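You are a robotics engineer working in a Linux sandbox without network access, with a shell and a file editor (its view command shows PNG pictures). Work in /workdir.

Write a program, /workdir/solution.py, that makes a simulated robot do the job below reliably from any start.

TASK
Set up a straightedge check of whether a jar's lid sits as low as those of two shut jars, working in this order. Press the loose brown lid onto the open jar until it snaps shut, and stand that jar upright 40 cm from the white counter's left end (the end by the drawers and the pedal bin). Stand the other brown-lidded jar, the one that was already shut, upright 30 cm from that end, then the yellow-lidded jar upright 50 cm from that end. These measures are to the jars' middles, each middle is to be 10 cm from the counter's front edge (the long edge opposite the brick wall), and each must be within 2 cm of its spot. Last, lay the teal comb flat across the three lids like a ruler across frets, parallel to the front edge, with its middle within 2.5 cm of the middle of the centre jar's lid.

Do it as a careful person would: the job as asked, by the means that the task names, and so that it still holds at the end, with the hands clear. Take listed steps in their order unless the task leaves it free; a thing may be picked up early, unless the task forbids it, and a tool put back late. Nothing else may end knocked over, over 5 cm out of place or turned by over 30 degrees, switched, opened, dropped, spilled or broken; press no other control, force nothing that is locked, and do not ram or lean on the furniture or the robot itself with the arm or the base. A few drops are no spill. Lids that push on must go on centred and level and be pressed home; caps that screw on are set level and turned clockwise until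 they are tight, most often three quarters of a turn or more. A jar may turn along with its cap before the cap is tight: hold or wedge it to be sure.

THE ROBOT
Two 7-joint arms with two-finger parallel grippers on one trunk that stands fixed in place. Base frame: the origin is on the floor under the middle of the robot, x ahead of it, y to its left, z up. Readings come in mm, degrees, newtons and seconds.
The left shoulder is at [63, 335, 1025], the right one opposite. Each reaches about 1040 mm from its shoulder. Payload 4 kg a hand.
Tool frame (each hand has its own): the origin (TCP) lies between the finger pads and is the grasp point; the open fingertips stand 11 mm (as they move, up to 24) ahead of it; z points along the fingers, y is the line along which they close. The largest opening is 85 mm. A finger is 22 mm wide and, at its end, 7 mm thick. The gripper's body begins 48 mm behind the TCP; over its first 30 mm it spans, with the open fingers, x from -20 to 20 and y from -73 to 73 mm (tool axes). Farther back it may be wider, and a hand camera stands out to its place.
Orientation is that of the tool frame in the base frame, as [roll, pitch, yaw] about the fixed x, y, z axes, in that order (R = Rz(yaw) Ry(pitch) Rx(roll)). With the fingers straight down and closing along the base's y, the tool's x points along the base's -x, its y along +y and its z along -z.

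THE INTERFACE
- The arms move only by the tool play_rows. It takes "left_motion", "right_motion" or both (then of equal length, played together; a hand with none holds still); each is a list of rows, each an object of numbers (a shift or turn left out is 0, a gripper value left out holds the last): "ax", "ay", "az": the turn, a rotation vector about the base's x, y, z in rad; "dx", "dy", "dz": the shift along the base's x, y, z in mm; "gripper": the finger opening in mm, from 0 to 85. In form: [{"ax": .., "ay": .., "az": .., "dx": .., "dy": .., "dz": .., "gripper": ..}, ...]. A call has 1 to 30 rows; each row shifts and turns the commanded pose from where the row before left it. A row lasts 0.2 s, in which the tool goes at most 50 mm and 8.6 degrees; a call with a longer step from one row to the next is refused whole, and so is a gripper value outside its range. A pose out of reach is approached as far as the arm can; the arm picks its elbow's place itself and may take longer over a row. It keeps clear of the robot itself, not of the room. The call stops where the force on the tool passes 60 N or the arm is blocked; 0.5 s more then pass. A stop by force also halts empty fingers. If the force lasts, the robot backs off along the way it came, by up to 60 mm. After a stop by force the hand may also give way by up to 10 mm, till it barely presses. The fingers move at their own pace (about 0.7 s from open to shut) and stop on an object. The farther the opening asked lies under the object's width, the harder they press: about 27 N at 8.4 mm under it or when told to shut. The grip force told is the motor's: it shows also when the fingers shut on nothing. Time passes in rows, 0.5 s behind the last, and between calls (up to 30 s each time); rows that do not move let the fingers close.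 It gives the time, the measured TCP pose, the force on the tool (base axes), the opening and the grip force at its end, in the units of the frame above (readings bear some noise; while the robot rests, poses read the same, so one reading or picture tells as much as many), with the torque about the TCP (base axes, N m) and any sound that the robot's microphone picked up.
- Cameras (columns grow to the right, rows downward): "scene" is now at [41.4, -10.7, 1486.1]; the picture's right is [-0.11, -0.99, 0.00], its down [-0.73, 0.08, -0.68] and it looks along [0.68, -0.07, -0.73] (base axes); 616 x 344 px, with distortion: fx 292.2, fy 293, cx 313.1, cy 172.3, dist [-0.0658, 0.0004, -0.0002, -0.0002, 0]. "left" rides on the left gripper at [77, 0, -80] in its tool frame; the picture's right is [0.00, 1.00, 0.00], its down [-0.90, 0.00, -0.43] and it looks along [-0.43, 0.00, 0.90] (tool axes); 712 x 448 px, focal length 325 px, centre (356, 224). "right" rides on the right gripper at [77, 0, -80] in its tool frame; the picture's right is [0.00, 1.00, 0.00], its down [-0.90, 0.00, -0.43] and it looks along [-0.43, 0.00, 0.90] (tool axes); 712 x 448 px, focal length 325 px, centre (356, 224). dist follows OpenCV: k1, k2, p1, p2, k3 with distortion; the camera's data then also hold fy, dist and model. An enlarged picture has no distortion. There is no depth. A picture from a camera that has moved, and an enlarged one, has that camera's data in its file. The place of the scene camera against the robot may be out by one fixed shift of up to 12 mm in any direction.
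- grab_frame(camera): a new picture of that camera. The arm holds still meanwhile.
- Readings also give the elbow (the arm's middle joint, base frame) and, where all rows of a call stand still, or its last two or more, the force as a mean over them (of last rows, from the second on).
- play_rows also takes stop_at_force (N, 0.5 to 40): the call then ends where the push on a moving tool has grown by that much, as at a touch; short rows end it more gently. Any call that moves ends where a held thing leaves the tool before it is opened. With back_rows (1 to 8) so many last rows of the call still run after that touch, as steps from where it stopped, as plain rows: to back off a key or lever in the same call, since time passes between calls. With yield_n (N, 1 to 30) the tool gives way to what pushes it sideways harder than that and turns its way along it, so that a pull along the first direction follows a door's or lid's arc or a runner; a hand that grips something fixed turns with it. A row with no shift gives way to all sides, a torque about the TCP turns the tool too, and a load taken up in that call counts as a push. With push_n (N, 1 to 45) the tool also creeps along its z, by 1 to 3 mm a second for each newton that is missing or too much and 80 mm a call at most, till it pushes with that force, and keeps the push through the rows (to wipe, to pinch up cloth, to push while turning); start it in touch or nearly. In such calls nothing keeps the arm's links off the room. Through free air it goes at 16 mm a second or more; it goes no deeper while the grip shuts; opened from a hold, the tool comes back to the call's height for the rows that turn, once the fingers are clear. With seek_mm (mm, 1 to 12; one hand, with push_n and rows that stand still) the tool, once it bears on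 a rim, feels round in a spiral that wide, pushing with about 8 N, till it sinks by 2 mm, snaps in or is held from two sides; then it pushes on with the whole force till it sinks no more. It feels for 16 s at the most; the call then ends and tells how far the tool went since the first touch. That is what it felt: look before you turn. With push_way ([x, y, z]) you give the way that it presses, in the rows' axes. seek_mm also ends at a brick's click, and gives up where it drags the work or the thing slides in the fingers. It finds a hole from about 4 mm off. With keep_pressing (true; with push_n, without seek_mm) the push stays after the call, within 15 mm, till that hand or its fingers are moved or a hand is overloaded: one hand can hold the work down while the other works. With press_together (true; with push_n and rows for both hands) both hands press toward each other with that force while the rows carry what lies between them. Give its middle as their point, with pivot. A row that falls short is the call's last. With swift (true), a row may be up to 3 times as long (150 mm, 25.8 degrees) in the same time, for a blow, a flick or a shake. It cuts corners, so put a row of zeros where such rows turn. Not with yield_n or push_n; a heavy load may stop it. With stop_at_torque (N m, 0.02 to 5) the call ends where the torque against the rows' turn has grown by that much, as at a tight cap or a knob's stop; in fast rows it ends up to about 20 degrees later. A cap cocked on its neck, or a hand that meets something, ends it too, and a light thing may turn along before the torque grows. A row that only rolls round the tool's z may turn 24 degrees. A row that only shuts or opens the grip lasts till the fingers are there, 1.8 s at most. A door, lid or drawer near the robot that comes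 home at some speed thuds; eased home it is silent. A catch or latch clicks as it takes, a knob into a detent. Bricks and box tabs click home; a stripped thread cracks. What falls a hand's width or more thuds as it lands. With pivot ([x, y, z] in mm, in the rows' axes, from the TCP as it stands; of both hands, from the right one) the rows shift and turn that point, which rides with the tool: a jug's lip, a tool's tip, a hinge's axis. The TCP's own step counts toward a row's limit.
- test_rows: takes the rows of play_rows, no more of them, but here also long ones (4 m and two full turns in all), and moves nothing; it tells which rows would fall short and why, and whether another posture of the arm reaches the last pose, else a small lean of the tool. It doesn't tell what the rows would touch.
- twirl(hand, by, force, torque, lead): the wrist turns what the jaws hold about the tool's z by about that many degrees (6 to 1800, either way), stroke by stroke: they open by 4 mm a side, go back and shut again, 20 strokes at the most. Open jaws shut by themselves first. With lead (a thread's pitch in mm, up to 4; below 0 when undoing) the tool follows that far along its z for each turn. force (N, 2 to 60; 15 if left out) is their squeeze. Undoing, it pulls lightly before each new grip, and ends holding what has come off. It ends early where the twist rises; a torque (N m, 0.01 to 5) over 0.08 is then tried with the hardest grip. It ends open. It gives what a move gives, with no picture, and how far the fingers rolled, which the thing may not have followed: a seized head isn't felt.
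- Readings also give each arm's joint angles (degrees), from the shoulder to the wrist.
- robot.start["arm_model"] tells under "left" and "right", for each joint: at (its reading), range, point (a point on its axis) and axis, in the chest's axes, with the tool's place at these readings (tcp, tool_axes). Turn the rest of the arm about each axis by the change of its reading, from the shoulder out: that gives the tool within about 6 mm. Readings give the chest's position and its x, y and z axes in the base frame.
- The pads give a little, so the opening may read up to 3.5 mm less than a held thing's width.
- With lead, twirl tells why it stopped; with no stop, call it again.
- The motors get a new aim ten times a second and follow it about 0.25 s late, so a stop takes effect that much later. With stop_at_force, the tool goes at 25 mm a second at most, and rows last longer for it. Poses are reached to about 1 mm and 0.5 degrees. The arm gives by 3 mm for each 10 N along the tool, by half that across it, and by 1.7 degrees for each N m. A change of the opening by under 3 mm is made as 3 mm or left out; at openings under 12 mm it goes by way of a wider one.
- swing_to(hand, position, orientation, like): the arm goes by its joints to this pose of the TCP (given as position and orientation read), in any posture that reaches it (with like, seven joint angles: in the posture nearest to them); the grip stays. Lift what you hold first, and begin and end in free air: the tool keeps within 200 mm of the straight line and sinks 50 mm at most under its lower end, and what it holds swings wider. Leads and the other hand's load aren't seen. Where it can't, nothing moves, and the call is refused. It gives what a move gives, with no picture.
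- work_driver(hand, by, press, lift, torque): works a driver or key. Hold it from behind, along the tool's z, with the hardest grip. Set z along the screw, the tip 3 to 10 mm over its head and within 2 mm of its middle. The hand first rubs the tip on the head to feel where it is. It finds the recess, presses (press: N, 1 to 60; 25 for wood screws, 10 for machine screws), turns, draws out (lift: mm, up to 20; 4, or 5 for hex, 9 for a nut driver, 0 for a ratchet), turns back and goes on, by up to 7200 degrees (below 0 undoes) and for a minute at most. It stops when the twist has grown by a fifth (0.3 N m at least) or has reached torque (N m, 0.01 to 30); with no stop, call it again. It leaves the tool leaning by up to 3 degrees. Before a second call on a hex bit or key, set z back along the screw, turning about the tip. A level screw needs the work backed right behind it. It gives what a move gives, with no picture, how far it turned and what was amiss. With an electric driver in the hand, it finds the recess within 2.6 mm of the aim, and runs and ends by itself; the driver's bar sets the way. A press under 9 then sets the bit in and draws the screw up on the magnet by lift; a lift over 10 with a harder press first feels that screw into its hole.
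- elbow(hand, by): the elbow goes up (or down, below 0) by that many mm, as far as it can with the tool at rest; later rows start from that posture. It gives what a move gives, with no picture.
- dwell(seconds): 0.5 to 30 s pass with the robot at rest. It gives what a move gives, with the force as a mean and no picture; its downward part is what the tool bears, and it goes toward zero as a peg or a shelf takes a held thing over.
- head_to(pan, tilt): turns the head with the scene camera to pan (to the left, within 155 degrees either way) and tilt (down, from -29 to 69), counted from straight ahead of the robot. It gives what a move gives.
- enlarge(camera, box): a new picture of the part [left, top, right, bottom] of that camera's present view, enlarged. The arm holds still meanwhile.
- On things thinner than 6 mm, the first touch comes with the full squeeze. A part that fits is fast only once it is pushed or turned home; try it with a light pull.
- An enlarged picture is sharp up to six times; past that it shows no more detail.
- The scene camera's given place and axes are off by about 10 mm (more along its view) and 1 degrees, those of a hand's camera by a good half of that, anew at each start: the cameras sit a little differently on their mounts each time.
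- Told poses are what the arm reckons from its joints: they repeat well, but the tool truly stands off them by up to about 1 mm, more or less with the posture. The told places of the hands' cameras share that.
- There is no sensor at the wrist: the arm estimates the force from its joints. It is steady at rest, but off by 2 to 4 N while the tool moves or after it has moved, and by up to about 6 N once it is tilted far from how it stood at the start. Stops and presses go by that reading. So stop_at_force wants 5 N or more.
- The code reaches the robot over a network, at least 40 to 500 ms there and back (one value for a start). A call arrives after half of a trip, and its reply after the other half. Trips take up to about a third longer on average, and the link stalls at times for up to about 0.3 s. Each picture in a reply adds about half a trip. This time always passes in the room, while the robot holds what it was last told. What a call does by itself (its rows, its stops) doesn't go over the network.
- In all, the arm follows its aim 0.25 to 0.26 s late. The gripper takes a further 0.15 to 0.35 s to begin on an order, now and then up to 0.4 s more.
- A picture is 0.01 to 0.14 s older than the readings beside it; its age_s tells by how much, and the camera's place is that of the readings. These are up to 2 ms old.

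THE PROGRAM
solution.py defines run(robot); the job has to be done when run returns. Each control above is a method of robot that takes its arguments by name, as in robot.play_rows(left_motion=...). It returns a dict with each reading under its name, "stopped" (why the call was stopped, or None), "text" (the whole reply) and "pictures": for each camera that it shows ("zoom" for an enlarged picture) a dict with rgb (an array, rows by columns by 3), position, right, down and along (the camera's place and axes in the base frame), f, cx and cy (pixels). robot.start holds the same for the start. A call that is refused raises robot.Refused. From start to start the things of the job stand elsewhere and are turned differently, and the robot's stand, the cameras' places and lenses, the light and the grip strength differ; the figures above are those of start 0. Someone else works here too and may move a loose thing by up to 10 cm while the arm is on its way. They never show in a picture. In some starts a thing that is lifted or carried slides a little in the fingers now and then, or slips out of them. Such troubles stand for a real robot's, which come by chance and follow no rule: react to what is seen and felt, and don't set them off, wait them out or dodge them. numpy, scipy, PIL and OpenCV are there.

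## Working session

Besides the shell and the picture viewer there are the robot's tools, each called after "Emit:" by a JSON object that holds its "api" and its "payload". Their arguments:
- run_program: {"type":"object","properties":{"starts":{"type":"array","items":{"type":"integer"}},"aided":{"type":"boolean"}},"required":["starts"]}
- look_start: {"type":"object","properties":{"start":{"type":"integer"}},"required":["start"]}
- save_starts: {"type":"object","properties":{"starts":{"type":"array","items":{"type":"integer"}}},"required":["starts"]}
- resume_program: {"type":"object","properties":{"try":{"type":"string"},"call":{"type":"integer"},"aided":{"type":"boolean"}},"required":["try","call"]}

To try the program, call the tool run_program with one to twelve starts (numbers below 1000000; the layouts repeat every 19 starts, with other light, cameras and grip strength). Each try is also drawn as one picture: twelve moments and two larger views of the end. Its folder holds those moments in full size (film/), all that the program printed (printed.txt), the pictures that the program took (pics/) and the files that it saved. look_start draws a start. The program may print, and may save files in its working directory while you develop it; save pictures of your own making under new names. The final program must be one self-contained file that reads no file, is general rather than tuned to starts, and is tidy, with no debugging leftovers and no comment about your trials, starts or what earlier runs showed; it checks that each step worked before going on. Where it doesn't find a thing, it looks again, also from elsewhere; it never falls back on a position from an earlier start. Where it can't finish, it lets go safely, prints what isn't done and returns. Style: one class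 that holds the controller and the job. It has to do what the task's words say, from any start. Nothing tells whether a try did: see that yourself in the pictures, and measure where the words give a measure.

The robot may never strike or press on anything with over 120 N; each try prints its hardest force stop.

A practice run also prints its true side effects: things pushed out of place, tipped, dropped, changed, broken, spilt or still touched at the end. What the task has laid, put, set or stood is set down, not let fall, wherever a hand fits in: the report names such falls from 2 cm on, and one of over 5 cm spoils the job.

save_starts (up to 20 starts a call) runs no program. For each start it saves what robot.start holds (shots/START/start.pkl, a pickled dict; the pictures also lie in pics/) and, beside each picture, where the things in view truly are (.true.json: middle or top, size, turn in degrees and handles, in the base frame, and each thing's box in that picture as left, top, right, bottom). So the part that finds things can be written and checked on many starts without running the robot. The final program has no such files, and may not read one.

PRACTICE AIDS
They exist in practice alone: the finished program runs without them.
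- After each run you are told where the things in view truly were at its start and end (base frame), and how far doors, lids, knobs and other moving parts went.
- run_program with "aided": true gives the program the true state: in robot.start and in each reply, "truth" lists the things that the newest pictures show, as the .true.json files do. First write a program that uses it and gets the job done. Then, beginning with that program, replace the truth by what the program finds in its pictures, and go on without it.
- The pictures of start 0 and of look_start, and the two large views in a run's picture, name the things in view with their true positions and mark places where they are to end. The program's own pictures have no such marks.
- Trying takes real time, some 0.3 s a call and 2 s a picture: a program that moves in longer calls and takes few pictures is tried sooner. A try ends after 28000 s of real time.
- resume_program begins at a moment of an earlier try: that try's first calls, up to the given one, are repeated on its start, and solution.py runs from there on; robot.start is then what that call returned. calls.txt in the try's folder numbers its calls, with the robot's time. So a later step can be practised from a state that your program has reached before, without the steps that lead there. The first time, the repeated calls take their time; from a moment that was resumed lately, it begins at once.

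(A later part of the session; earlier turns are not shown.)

```bash
cd /workdir && wc -l parts/*.py && cat parts/a_head.py parts/b_vision.py
```

```text
  138 parts/a_head.py
  334 parts/b_vision.py
  761 parts/c_job.py
   57 parts/z_dev.py
 1290 total
"""Shut a jar, stand three jars in a row on the counter and lay a comb across their lids.

Lengths are in mm and angles in degrees, in the robot's base frame. A hand's pose is
[x, y, z, heading, lean, roll]: with lean and roll at 0 the fingers point straight down, the heading
is the way that the camera stands out, and a lean points the fingers that way for a longer reach.
A thing is known by the middle of its top, its upward normal and, for the comb, its yaw.
"""
from itertools import permutations, product
from types import SimpleNamespace

import cv2
import numpy as np
from scipy.ndimage import distance_transform_edt, gaussian_filter1d, map_coordinates
from scipy.optimize import least_squares
from scipy.spatial.transform import Rotation

# The job: each jar's spot, as distances from the counter's left end and from its front edge.
SPOTS = {"centre jar": (400.0, 100.0), "brown jar": (300.0, 100.0), "yellow jar": (500.0, 100.0)}

# The things.
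USUAL_COUNTER_HEIGHT = 900.0
LID_RADIUS, LID_HEIGHT = 36.0, 9.5
LABEL_RADIUS = {"brown": 22.3, "yellow": 21.8}
JAR_RADIUS, RIM_RADIUS, RIM_HEIGHT, SHUT_HEIGHT = 32.0, 31.3, 49.0, 53.0
COMB_LENGTH, COMB_WIDTH, COMB_HEIGHT = 175.0, 40.0, 4.0
THICKNESS = {"lid": LID_HEIGHT, "comb": COMB_HEIGHT}
LIFT = 18.0

# The robot.
SHOULDER = {"left": np.array([63.0, 335.0, 1025.0]), "right": np.array([63.0, -335.0, 1025.0])}
PARKED = {"left": (280, 460, 1150, -20, 0, 0), "right": (280, -460, 1150, 20, 0, 0)}
WRIST_LENGTH, ARM_SPAN = 310.0, 718.0
CAMERA_PLACE, CAMERA_WAY = np.array([77.0, 0.0, -80.0]), np.array([-0.43, 0.0, 0.90])
WIDE_OPEN, PAD_HALF_WIDTH = 85.0, 11.0
UP = np.array([0.0, 0.0, 1.0])


# ---------------------------------------------------------------- geometry

def wrap(angle, period=360.0):
    return (angle + period / 2) % period - period / 2


def way(angle):
    return np.array([np.cos(np.radians(angle)), np.sin(np.radians(angle)), 0.0])


def unit(vector):
    return vector / np.linalg.norm(vector, axis=-1, keepdims=True)


def apart(a, b):
    """Horizontal distance."""
    return np.linalg.norm(np.asarray(a)[..., :2] - np.asarray(b)[..., :2], axis=-1)


def slant(normal):
    return np.degrees(np.arccos(np.clip(normal[2], -1, 1)))


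def tipping(normal):
    """The shortest rotation that takes the vertical to this normal."""
    axis = np.cross(UP, normal)
    return Rotation.from_rotvec(axis / max(np.linalg.norm(axis), 1e-9) * np.radians(slant(normal))).as_matrix()


def axes_of(pose):
    return Rotation.from_euler("xyz", [180 + pose[5], -pose[4], pose[3]], degrees=True).as_matrix()


def pose_of(position, axes, near_heading):
    roll, pitch, yaw = Rotation.from_matrix(axes).as_euler("xyz", degrees=True)
    return np.array([*position, near_heading + wrap(yaw - near_heading), -pitch, wrap(roll - 180)])


def shifted(pose, shift):
    return np.r_[np.asarray(pose[:3], float) + shift, pose[3:]]


def at_height(pose, z):
    return np.r_[pose[:2], z, pose[3:]]


def bearing(hand, point):
    return np.degrees(np.arctan2(point[1] - SHOULDER[hand][1], point[0] - SHOULDER[hand][0]))


def stretch(hand, pose):
    """Distance from the shoulder to the wrist; infinite where the wrist can't bend that far."""
    along = axes_of(pose)[:, 2]
    wrist = pose[:3] - WRIST_LENGTH * along
    arm = wrist - SHOULDER[hand]
    length = np.linalg.norm(arm)
    if length < 280 or unit(arm) @ along < -0.6 or abs(wrap(pose[3] - bearing(hand, wrist))) > 135:
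        return np.inf
    return length


def tip_depth(opening):
    """How far the fingertips stand ahead of the TCP."""
    return np.interp(opening, [0, 20, 44, 60, 76, 85], [24.5, 24.7, 22.3, 19.2, 14.7, 11.3])


def finger_points(opening, side):
    """Points on the outline of one finger, in the tool frame."""
    outline = [(0, 0, 11), (7, 0, 11), (0, 38, 11), (8, 18, 11), (14, 27, 14), (23, 38, 14), (31, 48, 17),
               (31, 60, 20)]
    return np.array([(x * half, side * (opening / 2 + out), tip_depth(opening) - back)
                     for out, back, half in outline for x in (-1, 0, 1)])


def hand_points(opening):
    """Points on the outline of the fingers and the camera, in the tool frame."""
    camera = list(product((50, 78, 105), (-25, 0, 25), (-58,)))
    return np.vstack([finger_points(opening, -1), finger_points(opening, 1), camera])


def gap_to(thing, points):
    """How far the points stay off a thing (below 0: inside it)."""
    offset = points - thing.top
    if thing.kind == "comb":
        beside = np.maximum(abs(offset @ way(thing.yaw)) - COMB_LENGTH / 2,
                            abs(offset @ way(thing.yaw + 90)) - COMB_WIDTH / 2)
    else:
        beside = apart(points, thing.top) - LID_RADIUS
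    return np.maximum(beside, offset @ thing.normal)


def footprint(thing, top=None, yaw=None):
    """Points on a thing's outline, where it is or where it is to be."""
    top = thing.top if top is None else top
    if thing.kind != "comb":
        return top + np.array([radius * way(a) for a in range(0, 360, 20) for radius in (0, LID_RADIUS)])
    axes = tipping(thing.normal) if yaw is None else np.eye(3)
    yaw = thing.yaw if yaw is None else yaw
    return top + np.array([(a * COMB_LENGTH * way(yaw) + b * COMB_WIDTH * way(yaw + 90)) / 2
                           for a in np.linspace(-1, 1, 13) for b in (-1, 0, 1)]) @ axes.T


# ---------------------------------------------------------------- pictures

def make_view(picture):
    """A picture without distortion or colour cast, with its camera and its colour classes."""
    rgb, fy = picture["rgb"], picture.get("fy", picture["f"])
    if "dist" in picture:
        lens = np.array([[picture["f"], 0, picture["cx"]], [0, fy, picture["cy"]], [0, 0, 1]])
        rgb = cv2.undistort(rgb, lens, np.array(picture["dist"], float))
    sharp = rgb.astype(np.float32) + 2
    soft = cv2.GaussianBlur(sharp, (0, 0), 1.0)
    pixels = soft[::3, ::3].reshape(-1, 3)
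    pixels = pixels[pixels[:, 2] >= np.percentile(pixels[:, 2], 70)]
    white = (np.median(pixels / pixels[:, 1:2], axis=0) * np.median(pixels[:, 1])).astype(np.float32)
    sharp, soft = sharp / white, soft / white
    light = soft[..., 1]
    red, warm = np.log(soft[..., 0] / light), np.log(light / soft[..., 2])
    axes = Rotation.from_matrix(np.column_stack([picture[k] for k in ("right", "down", "along")])).as_matrix()
    return SimpleNamespace(
        origin=np.array(picture["position"], float), axes=axes, focal=np.array([picture["f"], fy]),
        centre=np.array([picture["cx"], picture["cy"]]), sharp=sharp, light=light,
        seen=rgb.max(axis=2) > 0,
        brown=(red > 0.11) & (warm > 0) & (warm < 0.3 + red) & (light < 0.85) & (light > 0.08),
        yellow=(warm > 0.45) & (warm >= 0.3 + red) & (red > -0.05) & (light > 0.25),
        teal=(red < -0.22) & (warm < 0.25) & (light > 0.12),
        butter=np.clip(warm / 0.13, 0, 1) * (warm < 0.3) * (abs(red - 0.05) < 0.07) * (light > 0.4),
        pale=(abs(red) < 0.1) & (abs(warm) < 0.17) & (light > 0.42),
        plain=(abs(red) < 0.06) & (abs(warm) < 0.09) & (light > 0.42))


def remount(view, mount):
    """Corrects the camera's place and axes by a shift and a rotation vector in its own frame."""
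    view.origin = view.origin + view.axes @ mount[:3]
    view.axes = view.axes @ Rotation.from_rotvec(mount[3:]).as_matrix()


def project(view, points):
    local = (points - view.origin) @ view.axes
    return view.centre + view.focal * local[..., :2] / np.maximum(local[..., 2:], 1e-3)


def rays_through(view, pixels):
    flat = (np.asarray(pixels, float) - view.centre) / view.focal
    return unit(np.column_stack([flat, np.ones(len(flat))]) @ view.axes.T)


def onto_plane(view, rays, point, normal=UP):
    return view.origin + rays * (((point - view.origin) @ normal) / (rays @ normal))[..., None]


def at_level(view, point, z):
    """Slides a point along its line of sight to a height."""
    return onto_plane(view, point - view.origin, z * UP)


def sample(view, layer, points):
    """A layer of the picture at a two-dimensional array of points; 0 outside the picture."""
    pixels = np.clip(project(view, points), -1e4, 1e4).astype(np.float32)
    return cv2.remap(layer.astype(np.float32), pixels[..., 0], pixels[..., 1], cv2.INTER_LINEAR)


def level_grid(middle, z, half, step):
    line = np.arange(-half, half + step / 2, step)
    x, y = np.meshgrid(middle[0] + line, middle[1] + line, indexing="ij")
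    return np.dstack([x, y, np.full_like(x, z)])


def annulus(inner, outer, step):
    line = np.arange(-np.ceil(outer / step), np.ceil(outer / step) + 1) * step
    radius = np.hypot(*np.meshgrid(line, line))
    kernel = np.clip((outer - radius) / step + 0.5, 0, 1) * np.clip((radius - inner) / step + 0.5, 0, 1)
    return (kernel / kernel.sum()).astype(np.float32)


def share(layer, seen, kernel):
    """Under the kernel at each place: the layer's mean over what is seen, and how much is seen."""
    shown = cv2.filter2D(seen, -1, kernel, borderType=cv2.BORDER_CONSTANT)
    return cv2.filter2D(layer * seen, -1, kernel, borderType=cv2.BORDER_CONSTANT) / np.maximum(shown, 0.05), shown


def peaks(score, grid, least, spacing):
    """The best places of a score map, as (score, point)."""
    found, score = [], score.copy()
    while len(found) < 5 and score.max() > least:
        best = score.max()
        distance = apart(grid, grid[np.unravel_index(score.argmax(), score.shape)])
        weight = np.maximum(score - 0.93 * best, 0) * (distance < 8)
        found.append((float(best), np.tensordot(weight, grid, 2) / weight.sum()))
        score[distance < spacing] = 0
    return found


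def fit_label(view, top, colour):
    """The middle and normal of a lid's round label, from its outline; None if too little of it shows."""
    radius, normal = LABEL_RADIUS[colour], UP
    spokes = np.array([way(a) for a in range(0, 360, 5)])
    for span, fine in ((9, False), (5, False), (2.5, True)):
        radii = radius + np.arange(-span, span, 0.1)
        points = top + (spokes @ tipping(normal).T)[:, None] * radii[:, None]
        if fine:
            fall = -gaussian_filter1d(sample(view, view.sharp[..., 2], points), 3, axis=1, order=1, mode="nearest")
            edge = fall.argmax(axis=1)
            good = fall.max(axis=1) > 0.3 * np.median(fall.max(axis=1))
        else:
            pale = sample(view, view.pale, points) > 0.5
            edge = len(radii) - 1 - pale[:, ::-1].argmax(axis=1)
            good = pale.any(axis=1)
        good &= (edge > 0) & (edge < len(radii) - 3)
        good &= sample(view, view.seen & ~view.teal, points).min(axis=1) > 0.9
        if good.sum() < 30:
            return None
        rays = unit(points[np.arange(len(spokes)), edge][good] - view.origin)

        def misfit(x):
            hits = onto_plane(view, rays, x[:3], unit(np.r_[x[3:], 1]))
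            return np.r_[np.linalg.norm(hits - x[:3], axis=1) - radius, x[3:] * 1.5]

        fit = least_squares(misfit, np.r_[top, normal[:2] / normal[2]], loss="soft_l1", f_scale=0.3,
                            x_scale=[1, 1, 3, 0.05, 0.05], max_nfev=40)
        top, normal = fit.x[:3], unit(np.r_[fit.x[3:], 1])
    return (top, normal) if np.sum(abs(fit.fun[:-2]) < 0.6) >= 42 else None


def find_lids(view, middle, half, heights):
    """Lids as coloured rings round a pale label. Those whose label shows well are marked exact."""
    candidates, step = [], 2.0
    for z in heights:
        grid = level_grid(middle, z, half + 50, step)
        seen = sample(view, view.seen & ~view.teal, grid)
        label = share(sample(view, view.pale, grid), seen, annulus(-5, 19, step))
        label = np.where(label[1] > 0.25, label[0], 0.6)
        for colour, inner in (("brown", 24), ("yellow", 26)):
            layer = sample(view, getattr(view, colour), grid)
            ring, shown = share(layer, seen, annulus(inner, 35, step))
            within, _ = share(layer, seen, annulus(-5, 21, step))
            around, _ = share(layer, seen, annulus(40, 48, step))
            score = (ring - 0.5 * within - 0.6 * around) * np.clip(label / 0.5, 0, 1) * (shown > 0.5)
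            candidates += [(value, top, colour) for value, top in peaks(score, grid, 0.45, 50)]
    lids = []
    for value, top, colour in sorted(candidates, key=lambda c: -c[0]):
        if all(apart(at_level(view, lid.top, top[2]), top) > 40 for lid in lids):
            fit = fit_label(view, top, colour)
            if fit or value > 0.6:
                top, normal = fit or (top, UP)
                lids.append(SimpleNamespace(kind=colour, top=top, normal=normal, yaw=0.0, exact=bool(fit)))
    return lids


def fit_rim(view, top):
    """The middle of the open jar's thin bright rim near this point, and how plainly it shows."""
    step = 0.4
    grid = level_grid(top, top[2], 56, step)
    seen = cv2.erode(sample(view, view.seen, grid), np.ones((9, 9)))
    light = np.log(np.maximum(sample(view, view.sharp.mean(axis=2), grid), 0.3))
    width = max(0.45, 0.6 * np.linalg.norm(top - view.origin) / view.focal[0]) / step
    ridge = np.clip(cv2.GaussianBlur(light, (0, 0), width) - cv2.GaussianBlur(light, (0, 0), 2.5 * width),
                    -0.025, 0.025) / 0.025
    best = (0.0, top)
    for radius in RIM_RADIUS + np.array([-0.6, 0, 0.6]):
        score, shown = share(ridge, seen, annulus(radius - 0.4, radius + 0.4, step))
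        found = peaks(score * (shown > 0.55) * (apart(grid, top) < 22), grid, 0.05, 100)
        best = max([best] + found, key=lambda c: c[0])
    return best


def find_open_jar(view, middle, half, counter):
    """The open jar as a disc of body butter inside a rim."""
    step = 2.0
    grid = level_grid(middle, counter + RIM_HEIGHT - 8, half + 50, step)
    seen, butter = sample(view, view.seen, grid), sample(view, view.butter, grid)
    disc, shown = share(butter, seen, annulus(-5, 24, step))
    around, _ = share(butter, seen, annulus(38, 46, step))
    rims = [fit_rim(view, at_level(view, point, counter + RIM_HEIGHT))
            for _, point in peaks((disc - around) * (shown > 0.6), grid, 0.4, 50)]
    plainness, top = max(rims, key=lambda c: c[0], default=(0, None))
    return [SimpleNamespace(kind="open", top=top, normal=UP, yaw=0.0, exact=True)] if plainness > 0.3 else []


def find_comb(view, middle, half, heights):
    """The comb as a teal oblong of known size, lying flat at one of these heights or else aslant."""
    distance = max(view.origin[2] - max(heights), 60)
    size = int(5 * view.focal[0] / distance) | 1
    teal = cv2.morphologyEx((view.teal & view.seen).astype(np.uint8), cv2.MORPH_CLOSE, np.ones((size, size)))
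    outlines = cv2.findContours(teal, cv2.RETR_EXTERNAL, cv2.CHAIN_APPROX_NONE)[0]
    clear = cv2.erode(view.seen.astype(np.uint8), np.ones((7, 7)), borderValue=0)
    for outline in sorted(outlines, key=cv2.contourArea, reverse=True)[:3]:
        pixels = outline[:, 0]
        hull = cv2.convexHull(outline)
        pixels = pixels[::max(1, len(pixels) // 200)]
        outermost = np.array([cv2.pointPolygonTest(hull, (float(u), float(v)), True) < 2 for u, v in pixels])
        pixels = pixels[outermost & (clear[pixels[:, 1], pixels[:, 0]] > 0)]
        if len(pixels) >= 40:
            comb = fit_comb(view, rays_through(view, pixels), heights)
            if comb and apart(comb.top, middle) < half:
                return [comb]
    return []


def fit_comb(view, rays, heights):
    """Fits the comb's oblong to the rays along its outline. It is exact if an end of it shows."""
    def frame(x):
        return Rotation.from_euler("xyz", [x[5], x[4], x[2]], degrees=True).as_matrix()

    def local(x):
        top = np.r_[x[:2], x[3]]
        return (onto_plane(view, rays, top, frame(x)[:, 2]) - top) @ frame(x)

    def misfit(x):
        points = abs(local(x))
        return np.maximum(points[:, 0] - COMB_LENGTH / 2, points[:, 1] - COMB_WIDTH / 2)

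    def badness(x):
        return np.mean(np.minimum(abs(misfit(x)), 4))

    fits = []
    for z in heights:
        hits = onto_plane(view, rays, (z - 1) * UP)
        corners = cv2.boxPoints(cv2.minAreaRect(hits[:, :2].astype(np.float32))).astype(float)
        side = max(corners[1] - corners[0], corners[2] - corners[1], key=np.linalg.norm)
        if not 70 < np.linalg.norm(side) < 1.6 * COMB_LENGTH:
            continue
        for end in (-1, 1):
            start = corners.mean(axis=0) + end * (COMB_LENGTH * unit(side) - side) / 2
            fit = least_squares(lambda x: misfit(np.r_[x, z - 1, 0, 0]),
                                [*start, np.degrees(np.arctan2(side[1], side[0]))], loss="soft_l1", max_nfev=25)
            fits.append(np.r_[fit.x, z - 1, 0, 0])
    if not fits:
        return None
    best = min(fits, key=badness)
    if badness(best) > 0.8:
        starts = [np.r_[best[:3], np.mean(heights), pitch, 0] for pitch in (-20, 0, 20)]
        free = min((least_squares(lambda x: np.r_[misfit(x), x[5] / 3], start, loss="soft_l1", max_nfev=40).x
                    for start in starts), key=badness)
        if badness(free) < 0.65 * badness(best) and min(heights) - 15 < free[3] < max(heights) + 25:
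            best = free
    if badness(best) > 1.6:
        return None
    points = abs(local(best))
    at_end = (abs(points[:, 0] - COMB_LENGTH / 2) < 3) & (points[:, 1] < 0.35 * COMB_WIDTH)
    return SimpleNamespace(kind="comb", top=np.r_[best[:2], best[3] + 1], normal=frame(best)[:, 2],
                           yaw=wrap(best[2], 180), exact=at_end.sum() >= 3)


def counter_edges(view, middle, half, z):
    """Points where the plain counter top ends in a step, with their outward normals."""
    step = 2.0
    grid = level_grid(middle, z, half, step)
    seen = cv2.erode(sample(view, view.seen, grid), np.ones((7, 7))) > 0.99
    plain = cv2.blur(sample(view, view.plain, grid), (3, 3))
    blue = cv2.GaussianBlur(np.log(np.maximum(sample(view, view.sharp[..., 2], grid), 0.05)), (0, 0), 1.0)
    fall = -np.dstack(np.gradient(blue))
    steep = np.linalg.norm(fall, axis=2)
    cells = np.argwhere(seen & (steep > 0.025))
    normals = unit(fall[cells[:, 0], cells[:, 1]])

    def beside(layer, by):
        return map_coordinates(layer, (cells + by * normals).T, order=1, mode="nearest")

    keep = (beside(steep, 0) >= np.maximum(beside(steep, 1), beside(steep, -1))) & (beside(plain, -4) > 0.6)
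    keep &= (beside(plain, -9) > 0.6) & (beside(blue, -6) > beside(blue, 6) + 0.08)
    return grid[cells[keep, 0], cells[keep, 1]], np.column_stack([normals[keep], np.zeros(keep.sum())])


def fit_corner(points, normals, yaws, near=None):
    """The corner of the front edge and the left end, and the front edge's yaw; None if they don't show."""
    def line(inward, allowed):
        offsets = points @ inward
        allowed = allowed & (normals @ inward < -0.94)
        if near is not None:
            allowed &= abs(offsets - near @ inward) < 75
        if not allowed.any():
            return 0.0, allowed
        bins = np.arange(offsets[allowed].min() - 6, offsets[allowed].max() + 8, 2)
        offset = bins[gaussian_filter1d(np.histogram(offsets[allowed], bins)[0].astype(float), 1).argmax()] + 1
        return offset, allowed & (abs(offsets - offset) < 4)

    best = None
    for yaw in yaws:
        depth, front = line(way(yaw + 90), points @ way(yaw + 90) > 0)
        behind = points @ way(yaw + 90) - depth
        length, end = line(way(yaw), (behind > 0) & (behind < 500))
        if front.sum() >= 80 and end.sum() >= 30 and (best is None or 2 * front.sum() + end.sum() > best[0]):
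            best = (2 * front.sum() + end.sum(), [yaw, length, depth], points[front], points[end])
    if best is None:
        return None
    _, start, front, end = best
    yaw, length, depth = least_squares(lambda x: np.r_[front @ way(x[0] + 90) - x[2], end @ way(x[0]) - x[1]],
                                       start, loss="soft_l1").x
    return length * way(yaw) + depth * way(yaw + 90), yaw


def fit_mount(views, counter):
    """A hand camera's offset on its mount and the counter's height, from lids seen in several views.

    Gives None where the views don't agree or too few of them show a lid.
    """
    marks, sights = [], []
    for number, view in enumerate(views):
        for lid in find_lids(view, *sight_area(view, counter), (counter + LID_HEIGHT, counter + SHUT_HEIGHT)):
            if lid.exact:
                rise = min((LID_HEIGHT, SHUT_HEIGHT), key=lambda h: abs(counter + h - lid.top[2]))
                top = at_level(view, lid.top, counter + rise)
                same = [i for i, (point, _) in enumerate(marks) if np.linalg.norm(point - top) < 30]
                if not same:
                    marks.append((top, rise))
                sights.append((number, same[0] if same else len(marks) - 1, (lid.top - view.origin) @ view.axes))
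    if not sights:
        return None
    numbers, which, local = (np.array(column) for column in zip(*sights))
    origins, axes = (np.array([getattr(views[n], key) for n in numbers]) for key in ("origin", "axes"))

    def misses(x):
        points = np.column_stack([x[7:].reshape(-1, 2), [x[6] + rise for _, rise in marks]])
        expected = np.einsum("ni,nij->nj", points[which] - origins, axes) - x[:3]
        miss = expected @ Rotation.from_rotvec(x[3:6]).as_matrix() - local
        far = np.sum(miss * unit(local), axis=1)
        return miss - far[:, None] * unit(local), far

    def misfit(x):
        across, far = misses(x)
        distance = np.linalg.norm(local, axis=1)
        return np.r_[(across / (0.4 + 0.002 * distance[:, None])).ravel(), far / (1e-4 * distance ** 2),
                     x[:3] / 6, x[3:6] / 0.012, (x[6] - counter) / 3]

    start = np.r_[np.zeros(6), counter, np.ravel([point[:2] for point, _ in marks])]
    x = least_squares(misfit, start, loss="soft_l1", x_scale="jac").x
    good = np.linalg.norm(misses(x)[0], axis=1) < 2.5
    return (x[:6], x[6]) if np.bincount(which[good], minlength=1).max() >= 4 else None


def sight_area(view, counter):
    """The middle and half width of the part of the counter that a hand camera shows."""
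    return onto_plane(view, view.axes[:, 2], counter * UP), min(1.1 * (view.origin[2] - counter), 340)
```

```bash
cd /workdir && cat parts/c_job.py
```

```text
# ---------------------------------------------------------------- the controller and the job

class StraightedgeCheck:
    """Drives the robot through the job, choosing each step from what the cameras last showed."""

    def __init__(self, robot):
        self.robot, self.reading = robot, robot.start
        self.aim = {}
        for hand in SHOULDER:
            self.aim[hand] = self.measured(hand, bearing(hand, self.reading[hand + "_position"]))
        self.mount = {hand: np.zeros(6) for hand in SHOULDER}
        self.hand, self.held, self.snapped = "left", None, False
        self.counter, self.corner, self.yaw = USUAL_COUNTER_HEIGHT, None, None
        self.things, self.open_place, self.head_offset = {}, None, np.zeros(3)
        self.map = level_grid((550, 0), 0, 600, 4.0)
        self.clutter = np.zeros(self.map.shape[:2], bool)
        self.room = np.full(self.clutter.shape, 100.0)

    # ------------------------------------------------------------ the job

    def run(self):
        try:
            self.survey()
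            for _ in range(30):
                if not self.next_step():
                    print("Done: the lid is shut, the three jars stand in their row and the comb lies across them.")
                    break
            else:
                raise RuntimeError("the steps kept failing")
        except (RuntimeError, self.robot.Refused) as trouble:
            print(f"Stopped: {trouble}. Not done: {', '.join(self.left_to_do()) or 'the last check'}.")
        self.withdraw()

    def left_to_do(self):
        if len(self.things) < 4:
            return ["the whole job"]
        steps = ["shutting the open jar"] if "lid" in self.things else []
        steps += [f"standing the {name}" for name in SPOTS if not self.stands(name)]
        return steps + ([] if self.comb_lies() else ["laying the comb"])

    def next_step(self):
        """Does the first thing that is still to do and looks at the result. False when nothing is left."""
        if "lid" in self.things:
            print("Shutting the open jar.")
            self.shut_jar()
            return True
        for name in SPOTS:
            if not self.stands(name):
                blocker = self.blocker(name)
                print(f"Setting the {blocker} aside." if blocker else f"Standing the {name}.")
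                self.put(blocker or name, self.free_place(blocker) if blocker else self.spot(name))
                return True
        if not self.comb_lies():
            print("Laying the comb.")
            self.put("comb", self.things["centre jar"].top + COMB_HEIGHT * UP)
            return True
        for name in (*SPOTS, "comb"):
            self.find(name)
        return bool(self.left_to_do())

    def stands(self, name):
        jar = self.things[name]
        return (jar.kind != "open" and apart(jar.top, self.spot(name)) < 8
                and abs(jar.top[2] - self.counter - SHUT_HEIGHT) < 3)

    def comb_lies(self):
        comb, lid = self.things["comb"], self.things["centre jar"].top
        return (apart(comb.top, lid) < 10 and abs(wrap(comb.yaw - self.yaw, 180)) < 4
                and abs(comb.top[2] - self.counter - SHUT_HEIGHT - COMB_HEIGHT) < 6 and slant(comb.normal) < 6)

    def blocker(self, name):
        """What lies on this jar or on its spot, if anything does."""
        jar, comb = self.things[name], self.things["comb"]
        if comb.top[2] > self.counter + 15 and apart(footprint(comb), jar.top).min() < LID_RADIUS + 15:
            return "comb"
        outline = footprint(jar, at_height(self.spot(name), self.counter))
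        return next((other for other, thing in self.things.items()
                     if other != name and gap_to(thing, outline).min() < 4), None)

    def put(self, name, top):
        """Takes a thing, sets it down level with the middle of its top at this point, and looks at it."""
        plan = self.take(name, top)
        if plan and self.carry(plan):
            self.set_down()
        self.release()
        self.find(name)

    def shut_jar(self):
        lid, jar = self.things["lid"], self.things["centre jar"]
        plan = self.take("lid", at_height(jar.top, self.counter + SHUT_HEIGHT))
        pressed = False
        for _ in range(3):
            if plan and not pressed and self.holding() and self.sight_jar(plan):
                pressed = self.press_lid_on(plan)
        if self.holding() and not pressed:
            self.lay_lid_back(plan)
        self.release()
        self.find("lid")
        if apart(lid.top, jar.top) < 6 and abs(lid.top[2] - self.counter - SHUT_HEIGHT) < 4 and slant(lid.normal) < 6:
            if not self.snapped:
                self.press_with_fingertips(lid)
            self.open_place = jar.top
            self.things["centre jar"] = self.things.pop("lid")
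            self.find("centre jar")
        elif apart(lid.top, jar.top) > 2 * JAR_RADIUS:
            self.find("centre jar")

    def sight_jar(self, plan):
        """With the lid in hand, measures the open jar's rim from straight above."""
        jar, over = self.things["centre jar"], self.counter + SHUT_HEIGHT + LID_HEIGHT + 8
        back = -62 * way(plan.heading)
        self.move(shifted(self.aim[self.hand], max(over - self.held.top[2], 0) * UP), speed=100)
        for attempt in range(8):
            if not self.holding():
                return False
            self.move(self.placing_pose(at_height(jar.top, over) + back, plan.heading), speed=120)
            view = self.check_held()
            if view is None:
                return False
            for found in find_open_jar(view, jar.top, 110, self.counter):
                shift, jar.top = apart(found.top, jar.top), found.top
                if shift < 10:
                    return True
                break
            else:
                if not self.sight_jar_from_afar(plan, attempt):
                    return False
        return False

    def sight_jar_from_afar(self, plan, attempt):
        """Looks for an open jar that is no longer under the hand: with the head, then from higher up."""
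        jar = self.things["centre jar"]
        found = self.head_sightings("open") if attempt == 0 else []
        for back in (-130, -30, 70):
            if not found and self.holding():
                place = at_height(jar.top, self.counter + 190) + back * way(plan.heading)
                self.move(self.within_reach(self.hand, self.placing_pose(place, plan.heading)), speed=150)
                view = self.check_held()
                found = find_open_jar(view, jar.top, 200, self.counter) if view else []
        if found:
            jar.top = found[0].top
        return bool(found)

    def press_lid_on(self, plan):
        """Centres the held lid on the jar, lowers it and presses it home. False if it found no seat."""
        seat = at_height(self.things["centre jar"].top, self.counter + SHUT_HEIGHT)
        self.move(self.placing_pose(seat + (LID_HEIGHT + 8) * UP, plan.heading), speed=100)
        if self.check_held() is None:
            return False
        pose = self.placing_pose(seat, plan.heading)
        self.move(shifted(pose, 11 * UP), speed=30)
        drift = (pose - self.measured(self.hand))[:3] * [1, 1, 0]
        pose = shifted(pose, drift / 2)
        if not self.move(shifted(pose, -6 * UP), speed=10, guard=7) or not self.holding():
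            return False
        if self.measured(self.hand)[2] - pose[2] > 3.5:
            self.play([{}], push_n=12, push_way=[0, 0, -1], seek_mm=5)
            self.aim[self.hand] = self.measured(self.hand)
        if self.measured(self.hand)[2] - pose[2] > 3.5 and not self.snapped:
            return False
        self.press()
        return True

    def press(self):
        """Presses down from touch, harder and harder, till the lid snaps or the force is ample."""
        touch = self.aim[self.hand]
        rest = self.reading[self.hand + "_ft_force"][2]
        for depth in range(8, 33, 4):
            stop = self.move(shifted(touch, -depth * UP), speed=20)
            force = self.reading[self.hand + "_ft_force"][2] - rest
            if stop or force > (16 if self.snapped else 38):
                break
        self.move(at_height(touch, self.measured(self.hand)[2]), speed=40)

    def press_with_fingertips(self, lid):
        self.hand, pose = self.poke_pose(lid, lid.top)
        self.travel(at_height(pose, self.safe_height()), opening=0)
        if self.move(shifted(pose, -5 * UP), speed=20, guard=7):
            self.press()
        self.rise()

    def lay_lid_back(self, plan):
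        place = self.free_place("lid")
        self.move(self.placing_pose(at_height(place, self.counter + SHUT_HEIGHT + 20), plan.heading), speed=120)
        self.move(self.placing_pose(place + 60 * UP, plan.heading))
        self.set_down()

    # ------------------------------------------------------------ taking, carrying and setting down

    def take(self, name, goal):
        """Grips a thing, wherever it now is, and lifts it a little. Gives the plan for carrying it, or None."""
        thing = self.things[name]
        for _ in range(6):
            plan = self.plan(name, goal)
            if plan is None:
                self.drag_free(name)
                continue
            self.hand, planned = plan.hand, {other: t.top for other, t in self.things.items()}
            self.travel(at_height(plan.pick, self.safe_height()), opening=self.opening_for(thing))
            if name not in self.look():
                self.find(name)
                continue
            if any(np.linalg.norm(t.top - planned.get(other, t.top)) > 6 for other, t in self.things.items()):
                self.find(name)
                if name != "lid" and name != "comb" and self.blocker(name):
                    return None
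                continue
            if self.lower_around(name, plan) and self.grip(name):
                self.move(shifted(self.aim[self.hand], LIFT * UP), speed=50)
                if self.check_held() is not None:
                    return plan
            self.release()
            self.find(name)
        return None

    def lower_around(self, name, plan):
        """Brings the open fingers down round a thing and checks that it is still between them."""
        thing = self.things[name]
        heading = plan.pick[3] + (wrap(thing.yaw - plan.pick[3], 180) if thing.kind == "comb" else 0)
        pose = self.grip_pose(name, thing.top, thing.normal, heading, plan.lean, plan.along)
        expected, flat = thing.top, name in THICKNESS
        growth = (tip_depth(self.width(thing)) - tip_depth(self.opening_for(thing))) * -axes_of(pose)[2, 2]
        lying = flat and thing.top[2] < self.counter + THICKNESS[name] + 2
        self.move(at_height(pose, self.safe_height()))
        touched = self.move(shifted(pose, (-growth - 5 if lying else -2 if flat else 0) * UP), speed=25, guard=6)
        if touched:
            pose = shifted(self.aim[self.hand], (growth + (0.7 if name == "lid" else -0.9)) * UP)
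            if pose[2] - self.grip_pose(name, expected, thing.normal, heading, plan.lean)[2] > (3.0 if flat else 0):
                self.mark_obstacle(pose, self.opening_for(thing))
                return False
        view = self.picture(self.hand)
        there = self.sightings(view, thing.kind, expected, 60, [expected[2]])
        if not any(self.between_fingers(found, expected) for found in there):
            return False
        if touched:
            self.move(pose, speed=30)
        return True

    def between_fingers(self, found, expected):
        off = (found.top - expected) @ axes_of(self.aim[self.hand])
        return abs(off[1]) < 5.5 and abs(off[0]) < (15 if found.kind == "comb" else 6) or not found.exact and (
            abs(off[1]) < 5.5 and found.kind == "comb")

    def grip(self, name):
        thing = self.things[name]
        self.play([{"gripper": self.width(thing) - 12}])
        self.held = thing
        self.note_hold()
        return self.holding()

    def holding(self):
        return (self.held is not None and self.reading[self.hand + "_grasp_force"] > 5
                and abs(self.reading[self.hand + "_grip_width"] - self.width(self.held)) < 6)

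    def note_hold(self):
        """Records how the held thing sits in the hand."""
        pose = self.measured(self.hand)
        direction = tipping(self.held.normal) @ way(self.held.yaw)
        self.held.hold = np.array([self.held.top - pose[:3], self.held.normal, direction]) @ axes_of(pose)

    def follow_hand(self):
        pose = self.measured(self.hand)
        offset, self.held.normal, direction = self.held.hold @ axes_of(pose).T
        self.held.top, self.held.yaw = pose[:3] + offset, np.degrees(np.arctan2(direction[1], direction[0]))

    def check_held(self):
        """Measures anew how the thing sits in the hand. Gives the view, or None if the thing is lost."""
        if not self.holding():
            return None
        thing, view = self.held, self.picture(self.hand)
        for found in self.sightings(view, thing.kind, thing.top, 50, [thing.top[2], thing.top[2] - 12]):
            if found.exact and np.linalg.norm(found.top - thing.top) < 30:
                thing.top, thing.yaw = found.top, found.yaw
                if abs(slant(found.normal) - slant(thing.normal)) > 3:
                    thing.normal = found.normal
                self.note_hold()
                break
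        return view

    def placing_pose(self, top, heading):
        """The pose that has the held thing level at this point: near this heading, the comb along the edge."""
        pose = self.measured(self.hand)
        offset, normal, direction = self.held.hold
        axes = axes_of(pose)
        axes = tipping(axes @ normal).T @ axes
        turn = heading - pose_of(pose[:3], axes, pose[3])[3]
        if self.held.kind == "comb":
            direction = axes @ direction
            turn += wrap(self.yaw - turn - np.degrees(np.arctan2(direction[1], direction[0])), 180)
        axes = Rotation.from_euler("z", turn, degrees=True).as_matrix() @ axes
        return pose_of(top - axes @ offset, axes, heading)

    def carry(self, plan):
        """Carries the held thing along its route, checking the hold on the way. False if it is lost."""
        self.move(shifted(self.aim[self.hand], max(plan.route[0][2] - self.held.top[2], 0) * UP), speed=80)
        for point, heading in zip(plan.route[1:], plan.headings[1:]):
            if not self.holding() or self.move(self.placing_pose(point, heading), speed=110):
                return False
            if self.check_held() is None or self.held.top[2] < point[2] - 10:
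                return False
        self.move(self.placing_pose(plan.route[-1], plan.heading), speed=50)
        self.move(self.placing_pose(plan.goal + 9 * UP, plan.heading), speed=25, guard=6)
        return self.holding()

    def set_down(self):
        """Lowers the held thing till it bears, and lets go."""
        if self.holding():
< truncated lines 309-490 >
...im[self.hand], max(PARKED[self.hand][2] - self.aim[self.hand][2], 0) * UP))
            self.move(PARKED[self.hand], opening=WIDE_OPEN)
        for pan, tilt in ((0, 56), (-20, 50), (20, 62)):
            self.robot.head_to(pan=pan, tilt=tilt)
            found = fit_corner(*counter_edges(self.picture("scene"), (550, 0), 520, self.counter),
                               np.arange(-90, 90, 0.5))
            if found:
                break
        else:
            raise RuntimeError("the counter's corner is not in view")
        self.corner, self.yaw = found
        head_jars = self.head_sightings("open")
        views = self.calibrate("right", [(560, 150), (380, 150)]) + self.calibrate("left", [(330, 150), (170, 150)])
        self.measure_counter(views)
        self.identify(views)
        for jar in head_jars:
            if apart(jar.top, self.things["centre jar"].top) < 60:
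                self.head_offset = (self.things["centre jar"].top - jar.top) * [1, 1, 0]

    def calibrate(self, hand, stations):
        """Looks over the counter, then at one lid from several sides, to learn how the camera truly sits."""
        self.hand = hand
        overviews, views = [self.view_from_above(self.on_counter(*station)) for station in stations], []
        for _ in range(3):
            lids = [lid for view in overviews[-len(stations):] for lid in find_lids(
                view, *sight_area(view, self.counter), (self.counter + LID_HEIGHT, self.counter + SHUT_HEIGHT))]
            if lids:
                target = min((lid.top for lid in lids), key=lambda top: apart(top, SHOULDER[hand]))
                for turn, lean, aside in ((80, 0, 0), (25, 40, 60), (-25, 10, -60), (-80, 0, 0)):
                    heading = bearing(hand, target) + turn
                    self.travel(self.viewing_pose(hand, target + aside * way(heading + 90), 170, heading, lean))
                    views.append(self.picture(hand))
                fit = fit_mount(overviews + views, self.counter)
                if fit:
                    self.mount[hand], self.counter = fit
                    for view in overviews:
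                        remount(view, self.mount[hand])
                    return overviews
            overviews += [self.view_from_above(self.on_counter(s, 200)) for s in (200, 550)]
        raise RuntimeError(f"the {hand} camera shows no lid to be calibrated on")

    def measure_counter(self, views):
        for station in ((120, 120), (450, 120), None):
            edges = [counter_edges(view, *sight_area(view, self.counter), self.counter) for view in views]
            edges = [(points[keep], normals[keep]) for view, (points, normals) in zip(views, edges)
                     for keep in [np.sum((points - view.origin) * normals, axis=1) > -10]]
            found = fit_corner(*(np.vstack(column) for column in zip(*edges)),
                               self.yaw + np.arange(-5, 5, 0.25), self.corner)
            if found:
                self.corner, self.yaw = found
                return
            if station:
                views.append(self.view_from_above(self.on_counter(*station)))
        raise RuntimeError("the counter's edges can't be made out")

    def identify(self, views):
        """Names the things: the newest good sighting of each counts."""
        more = [("left", 200, 150), ("right", 560, 150), ("left", 400, 220), ("right", 680, 200), ("left", 100, 250)]
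        while True:
            for view in views:
                for found in sorted(self.all_sightings(view), key=lambda f: f.exact):
                    low = found.top[2] < self.counter + 30
                    name = {"open": "centre jar", "yellow": "yellow jar", "comb": "comb",
                            "brown": "lid" if low else "brown jar"}[found.kind]
                    if found.exact or name not in self.things:
                        self.things[name] = found
            if len(self.things) == 5:
                break
            if not more:
                missing = {"lid", "comb", *SPOTS} - set(self.things)
                self.things = {}
                raise RuntimeError("not found: " + ", ".join(sorted(missing)))
            self.hand, *station = more.pop(0)
            views.append(self.view_from_above(self.on_counter(*station)))
        for view in views:
            self.map_clutter(view)

    def find(self, name):
        """Looks for a thing from above its last place, then from elsewhere, till it is seen."""
        last, kind = self.things[name].top, self.things[name].kind
        places = [last, None, *(self.on_counter(s, d) for s, d in ((200, 150), (420, 180), (620, 160), (350, 330)))]
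        for number, place in enumerate(places):
            if place is None:
                self.travel(PARKED[self.hand])
                hints = sorted(self.head_sightings(kind), key=lambda hint: apart(hint.top, last))
                known = [t.top for other, t in self.things.items() if other != name and t.kind == kind]
                place = next((hint.top for hint in hints if all(apart(hint.top, top) > 40 for top in known)),
                             last + 60 * way(self.yaw + 90))
            if number or apart(place, SHOULDER[self.hand]) > 800:
                self.hand = min(SHOULDER, key=lambda hand: apart(place, SHOULDER[hand]))
            view = self.view_from_above(place, 270 if number == 0 else 320)
            seen = self.update(view)
            self.map_clutter(view)
            if name in seen:
                return self.notice_loose_lid()
        raise RuntimeError(f"the {name} is not to be found lying or standing the right way up")

    def notice_loose_lid(self):
        """If the centre jar's lid turns out to lie on the counter, the jar counts as open again."""
        if "lid" not in self.things and self.things["centre jar"].top[2] < self.counter + 25:
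            self.things["lid"], self.snapped = self.things["centre jar"], False
            self.things["centre jar"] = SimpleNamespace(kind="open", top=self.open_place, normal=UP, yaw=0.0)
            self.find("centre jar")

    def look(self):
        return self.update(self.picture(self.hand))

    def update(self, view):
        """Matches what a view shows to the known things and gives the names of those seen."""
        sightings, seen = self.all_sightings(view), set()
        for kind in {found.kind for found in sightings}:
            found = sorted((f for f in sightings if f.kind == kind), key=lambda f: not f.exact)[:3]
            names = [name for name, thing in self.things.items() if thing.kind == kind]

            def place(sighting, name):
                keep_height = not sighting.exact and kind != "comb"
                return at_level(view, sighting.top, self.things[name].top[2]) if keep_height else sighting.top

            def cost(sighting, name):
                return np.sqrt(np.linalg.norm(place(sighting, name) - self.things[name].top) if name else 500)

            best = min(permutations(names + [None] * len(found), len(found)),
                       key=lambda order: sum(map(cost, found, order)))
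            for sighting, name in zip(found, best):
                if name:
                    thing = self.things[name]
                    if sighting.exact or kind != "comb" and apart(place(sighting, name), thing.top) > 4:
                        thing.top, thing.normal, thing.yaw = place(sighting, name), sighting.normal, sighting.yaw
                    if sighting.exact or kind != "comb":
                        seen.add(name)
        return seen

    def all_sightings(self, view):
        """Everything of the job that a hand camera's view shows on the counter."""
        area, top = sight_area(view, self.counter), self.counter + SHUT_HEIGHT
        found = find_lids(view, *area, (self.counter + LID_HEIGHT, self.counter + 32, top))
        for lid in found:
            for z in (self.counter + LID_HEIGHT, top):
                slack = 1 + 1e-4 * np.sum((lid.top - view.origin) ** 2)
                if abs(lid.top[2] - z) < slack and slant(lid.normal) < 6:
                    lid.top, lid.normal = at_level(view, lid.top, z), UP
        found += find_comb(view, *area, (self.counter + COMB_HEIGHT, top + COMB_HEIGHT))
        if "centre jar" not in self.things or self.things["centre jar"].kind == "open":
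            found += find_open_jar(view, *area, self.counter)
        return [f for f in found if self.edge_gap(f.top) > 0 and f.top[2] > self.counter - 15]

    def sightings(self, view, kind, middle, half, heights):
        if kind == "comb":
            return find_comb(view, middle, 2 * half, heights)
        if kind == "open":
            return find_open_jar(view, middle, half, self.counter)
        return [lid for lid in find_lids(view, middle, half, heights) if lid.kind == kind]

    def head_sightings(self, kind):
        """Rough places of things of one kind, from the head camera."""
        middle = self.on_counter(380, 150)
        heights = [self.counter + COMB_HEIGHT] if kind == "comb" else [self.counter + 30]
        view = self.picture("scene")
        found = self.sightings(view, kind, middle, 350, heights)
        for sighting in found:
            z = self.counter + RIM_HEIGHT if kind == "open" else heights[0]
            sighting.top = at_level(view, sighting.top, z) + self.head_offset
        return [sighting for sighting in found if self.edge_gap(sighting.top) > 0]

    def map_clutter(self, view):
        """Notes where the counter is not bare, leaving out the things of the job."""
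        grid = self.map + (self.counter + 3) * UP
        smooth = np.log(cv2.GaussianBlur(view.light, (0, 0), 1.0))
        rough = np.hypot(*np.gradient(smooth)) > 0.03
        shown = (sample(view, view.seen, grid) > 0.99) & (apart(grid, view.origin) < view.origin[2] - self.counter)
        for thing in self.things.values():
            for z in np.linspace(self.counter, thing.top[2], 4):
                shown &= gap_to(thing, at_level(view, grid, z) - 30 * UP) > 16
        bare = sample(view, cv2.blur((view.plain & ~rough).astype(np.float32), (5, 5)), grid) > 0.6
        self.clutter[shown] = ~bare[shown]
        self.clutter &= self.edge_gap(grid) > 12
        self.room = 4.0 * distance_transform_edt(~self.clutter)

    def viewing_pose(self, hand, target, distance, heading, lean):
        """A pose that has the camera facing a point, or as near to that as the arm reaches."""
        pose = np.array([0, 0, 0, heading, lean, 0.0])
        axes = axes_of(pose)
        pose[:3] = target - axes @ (CAMERA_PLACE + distance * CAMERA_WAY)
        return self.within_reach(hand, at_height(pose, max(pose[2], self.safe_height())))

    @staticmethod
    def within_reach(hand, pose):
        inward = unit((SHOULDER[hand] - pose[:3]) * [1, 1, 0])
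        for shift in sorted(range(-150, 400, 10), key=abs):
            if stretch(hand, shifted(pose, shift * inward)) <= ARM_SPAN - 15:
                return shifted(pose, shift * inward)
        raise RuntimeError("a place to look from is out of reach")

    def view_from_above(self, point, height=310):
        target = at_height(point, self.counter)
        self.travel(self.viewing_pose(self.hand, target, height, bearing(self.hand, target), 22), opening=WIDE_OPEN)
        return self.picture(self.hand)

    def picture(self, camera):
        view = make_view(self.robot.grab_frame(camera=camera)["pictures"][camera])
        if camera in SHOULDER:
            remount(view, self.mount[camera])
            pose, fingers = self.measured(camera), np.zeros(view.seen.shape, np.uint8)
            for side in (-1, 1):
                points = pose[:3] + finger_points(self.reading[camera + "_grip_width"], side) @ axes_of(pose).T
                cv2.fillConvexPoly(fingers, cv2.convexHull(project(view, points).astype(np.int32)), 1)
            margin = 9 if self.mount[camera].any() else 45
            view.seen &= cv2.dilate(fingers, np.ones((margin, margin))) == 0
        return view

    # ------------------------------------------------------------ moving

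    def measured(self, hand, near_heading=None):
        axes = Rotation.from_euler("xyz", self.reading[hand + "_orientation"], degrees=True).as_matrix()
        return pose_of(self.reading[hand + "_position"], axes,
                       self.aim[hand][3] if near_heading is None else near_heading)

    def play(self, rows, **options):
        self.reading = self.robot.play_rows(**{self.hand + "_motion": rows}, **options)
        self.snapped |= "snap" in self.reading.get("heard", "")
        if self.holding():
            self.follow_hand()
        return self.reading["stopped"]

    def move(self, pose, speed=220, opening=None, guard=None):
        """Moves the working hand straight to a pose at so many mm a second. Gives why it stopped short, or None."""
        start, pose = self.aim[self.hand], np.array(pose, float)
        turn = np.abs(pose[3:] - start[3:]).sum()
        count = int(max(1, np.ceil(np.linalg.norm(pose[:3] - start[:3]) / (0.2 * speed)), np.ceil(turn / 8)))
        poses, rows = np.linspace(start, pose, count + 1), []
        for before, after in zip(poses, poses[1:]):
            rotation = Rotation.from_matrix(axes_of(after) @ axes_of(before).T).as_rotvec()
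            rows.append(dict(zip(("dx", "dy", "dz", "ax", "ay", "az"), map(float, [*(after - before)[:3], *rotation]))))
        if opening is not None:
            rows[0]["gripper"] = float(opening)
        was_holding = self.holding()
        for first in range(0, count, 30):
            stop = self.play(rows[first:first + 30], **({"stop_at_force": guard} if guard else {}))
            self.aim[self.hand] = poses[min(first + 30, count)]
            if stop:
                reached = poses[np.argmin(np.linalg.norm(poses[:, :3] - self.measured(self.hand)[:3], axis=1))]
                now = self.measured(self.hand, reached[3])
                self.aim[self.hand] = now if turn > 1 else np.r_[now[:3], pose[3:]]
                if was_holding and not self.holding():
                    self.follow_hand()
                return stop
        return None

    def rise(self):
        pose = self.aim[self.hand]
        if pose[2] < self.safe_height() - 1:
            self.move(at_height(pose, self.safe_height()), speed=120)

    def travel(self, pose, opening=None):
        """Takes the working hand to a pose over the things, with the other hand out of the way."""
        working = self.hand
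        for self.hand in SHOULDER:
            if self.hand != working and apart(self.aim[self.hand], PARKED[self.hand]) > 20:
                self.rise()
                self.move(PARKED[self.hand])
        self.hand = working
        self.rise()
        self.move(pose, opening=opening)

    def withdraw(self):
        """Sets down whatever is held and takes the hands clear."""
        self.release()
        self.travel(PARKED[self.hand])


def run(robot):
    StraightedgeCheck(robot).run()
```

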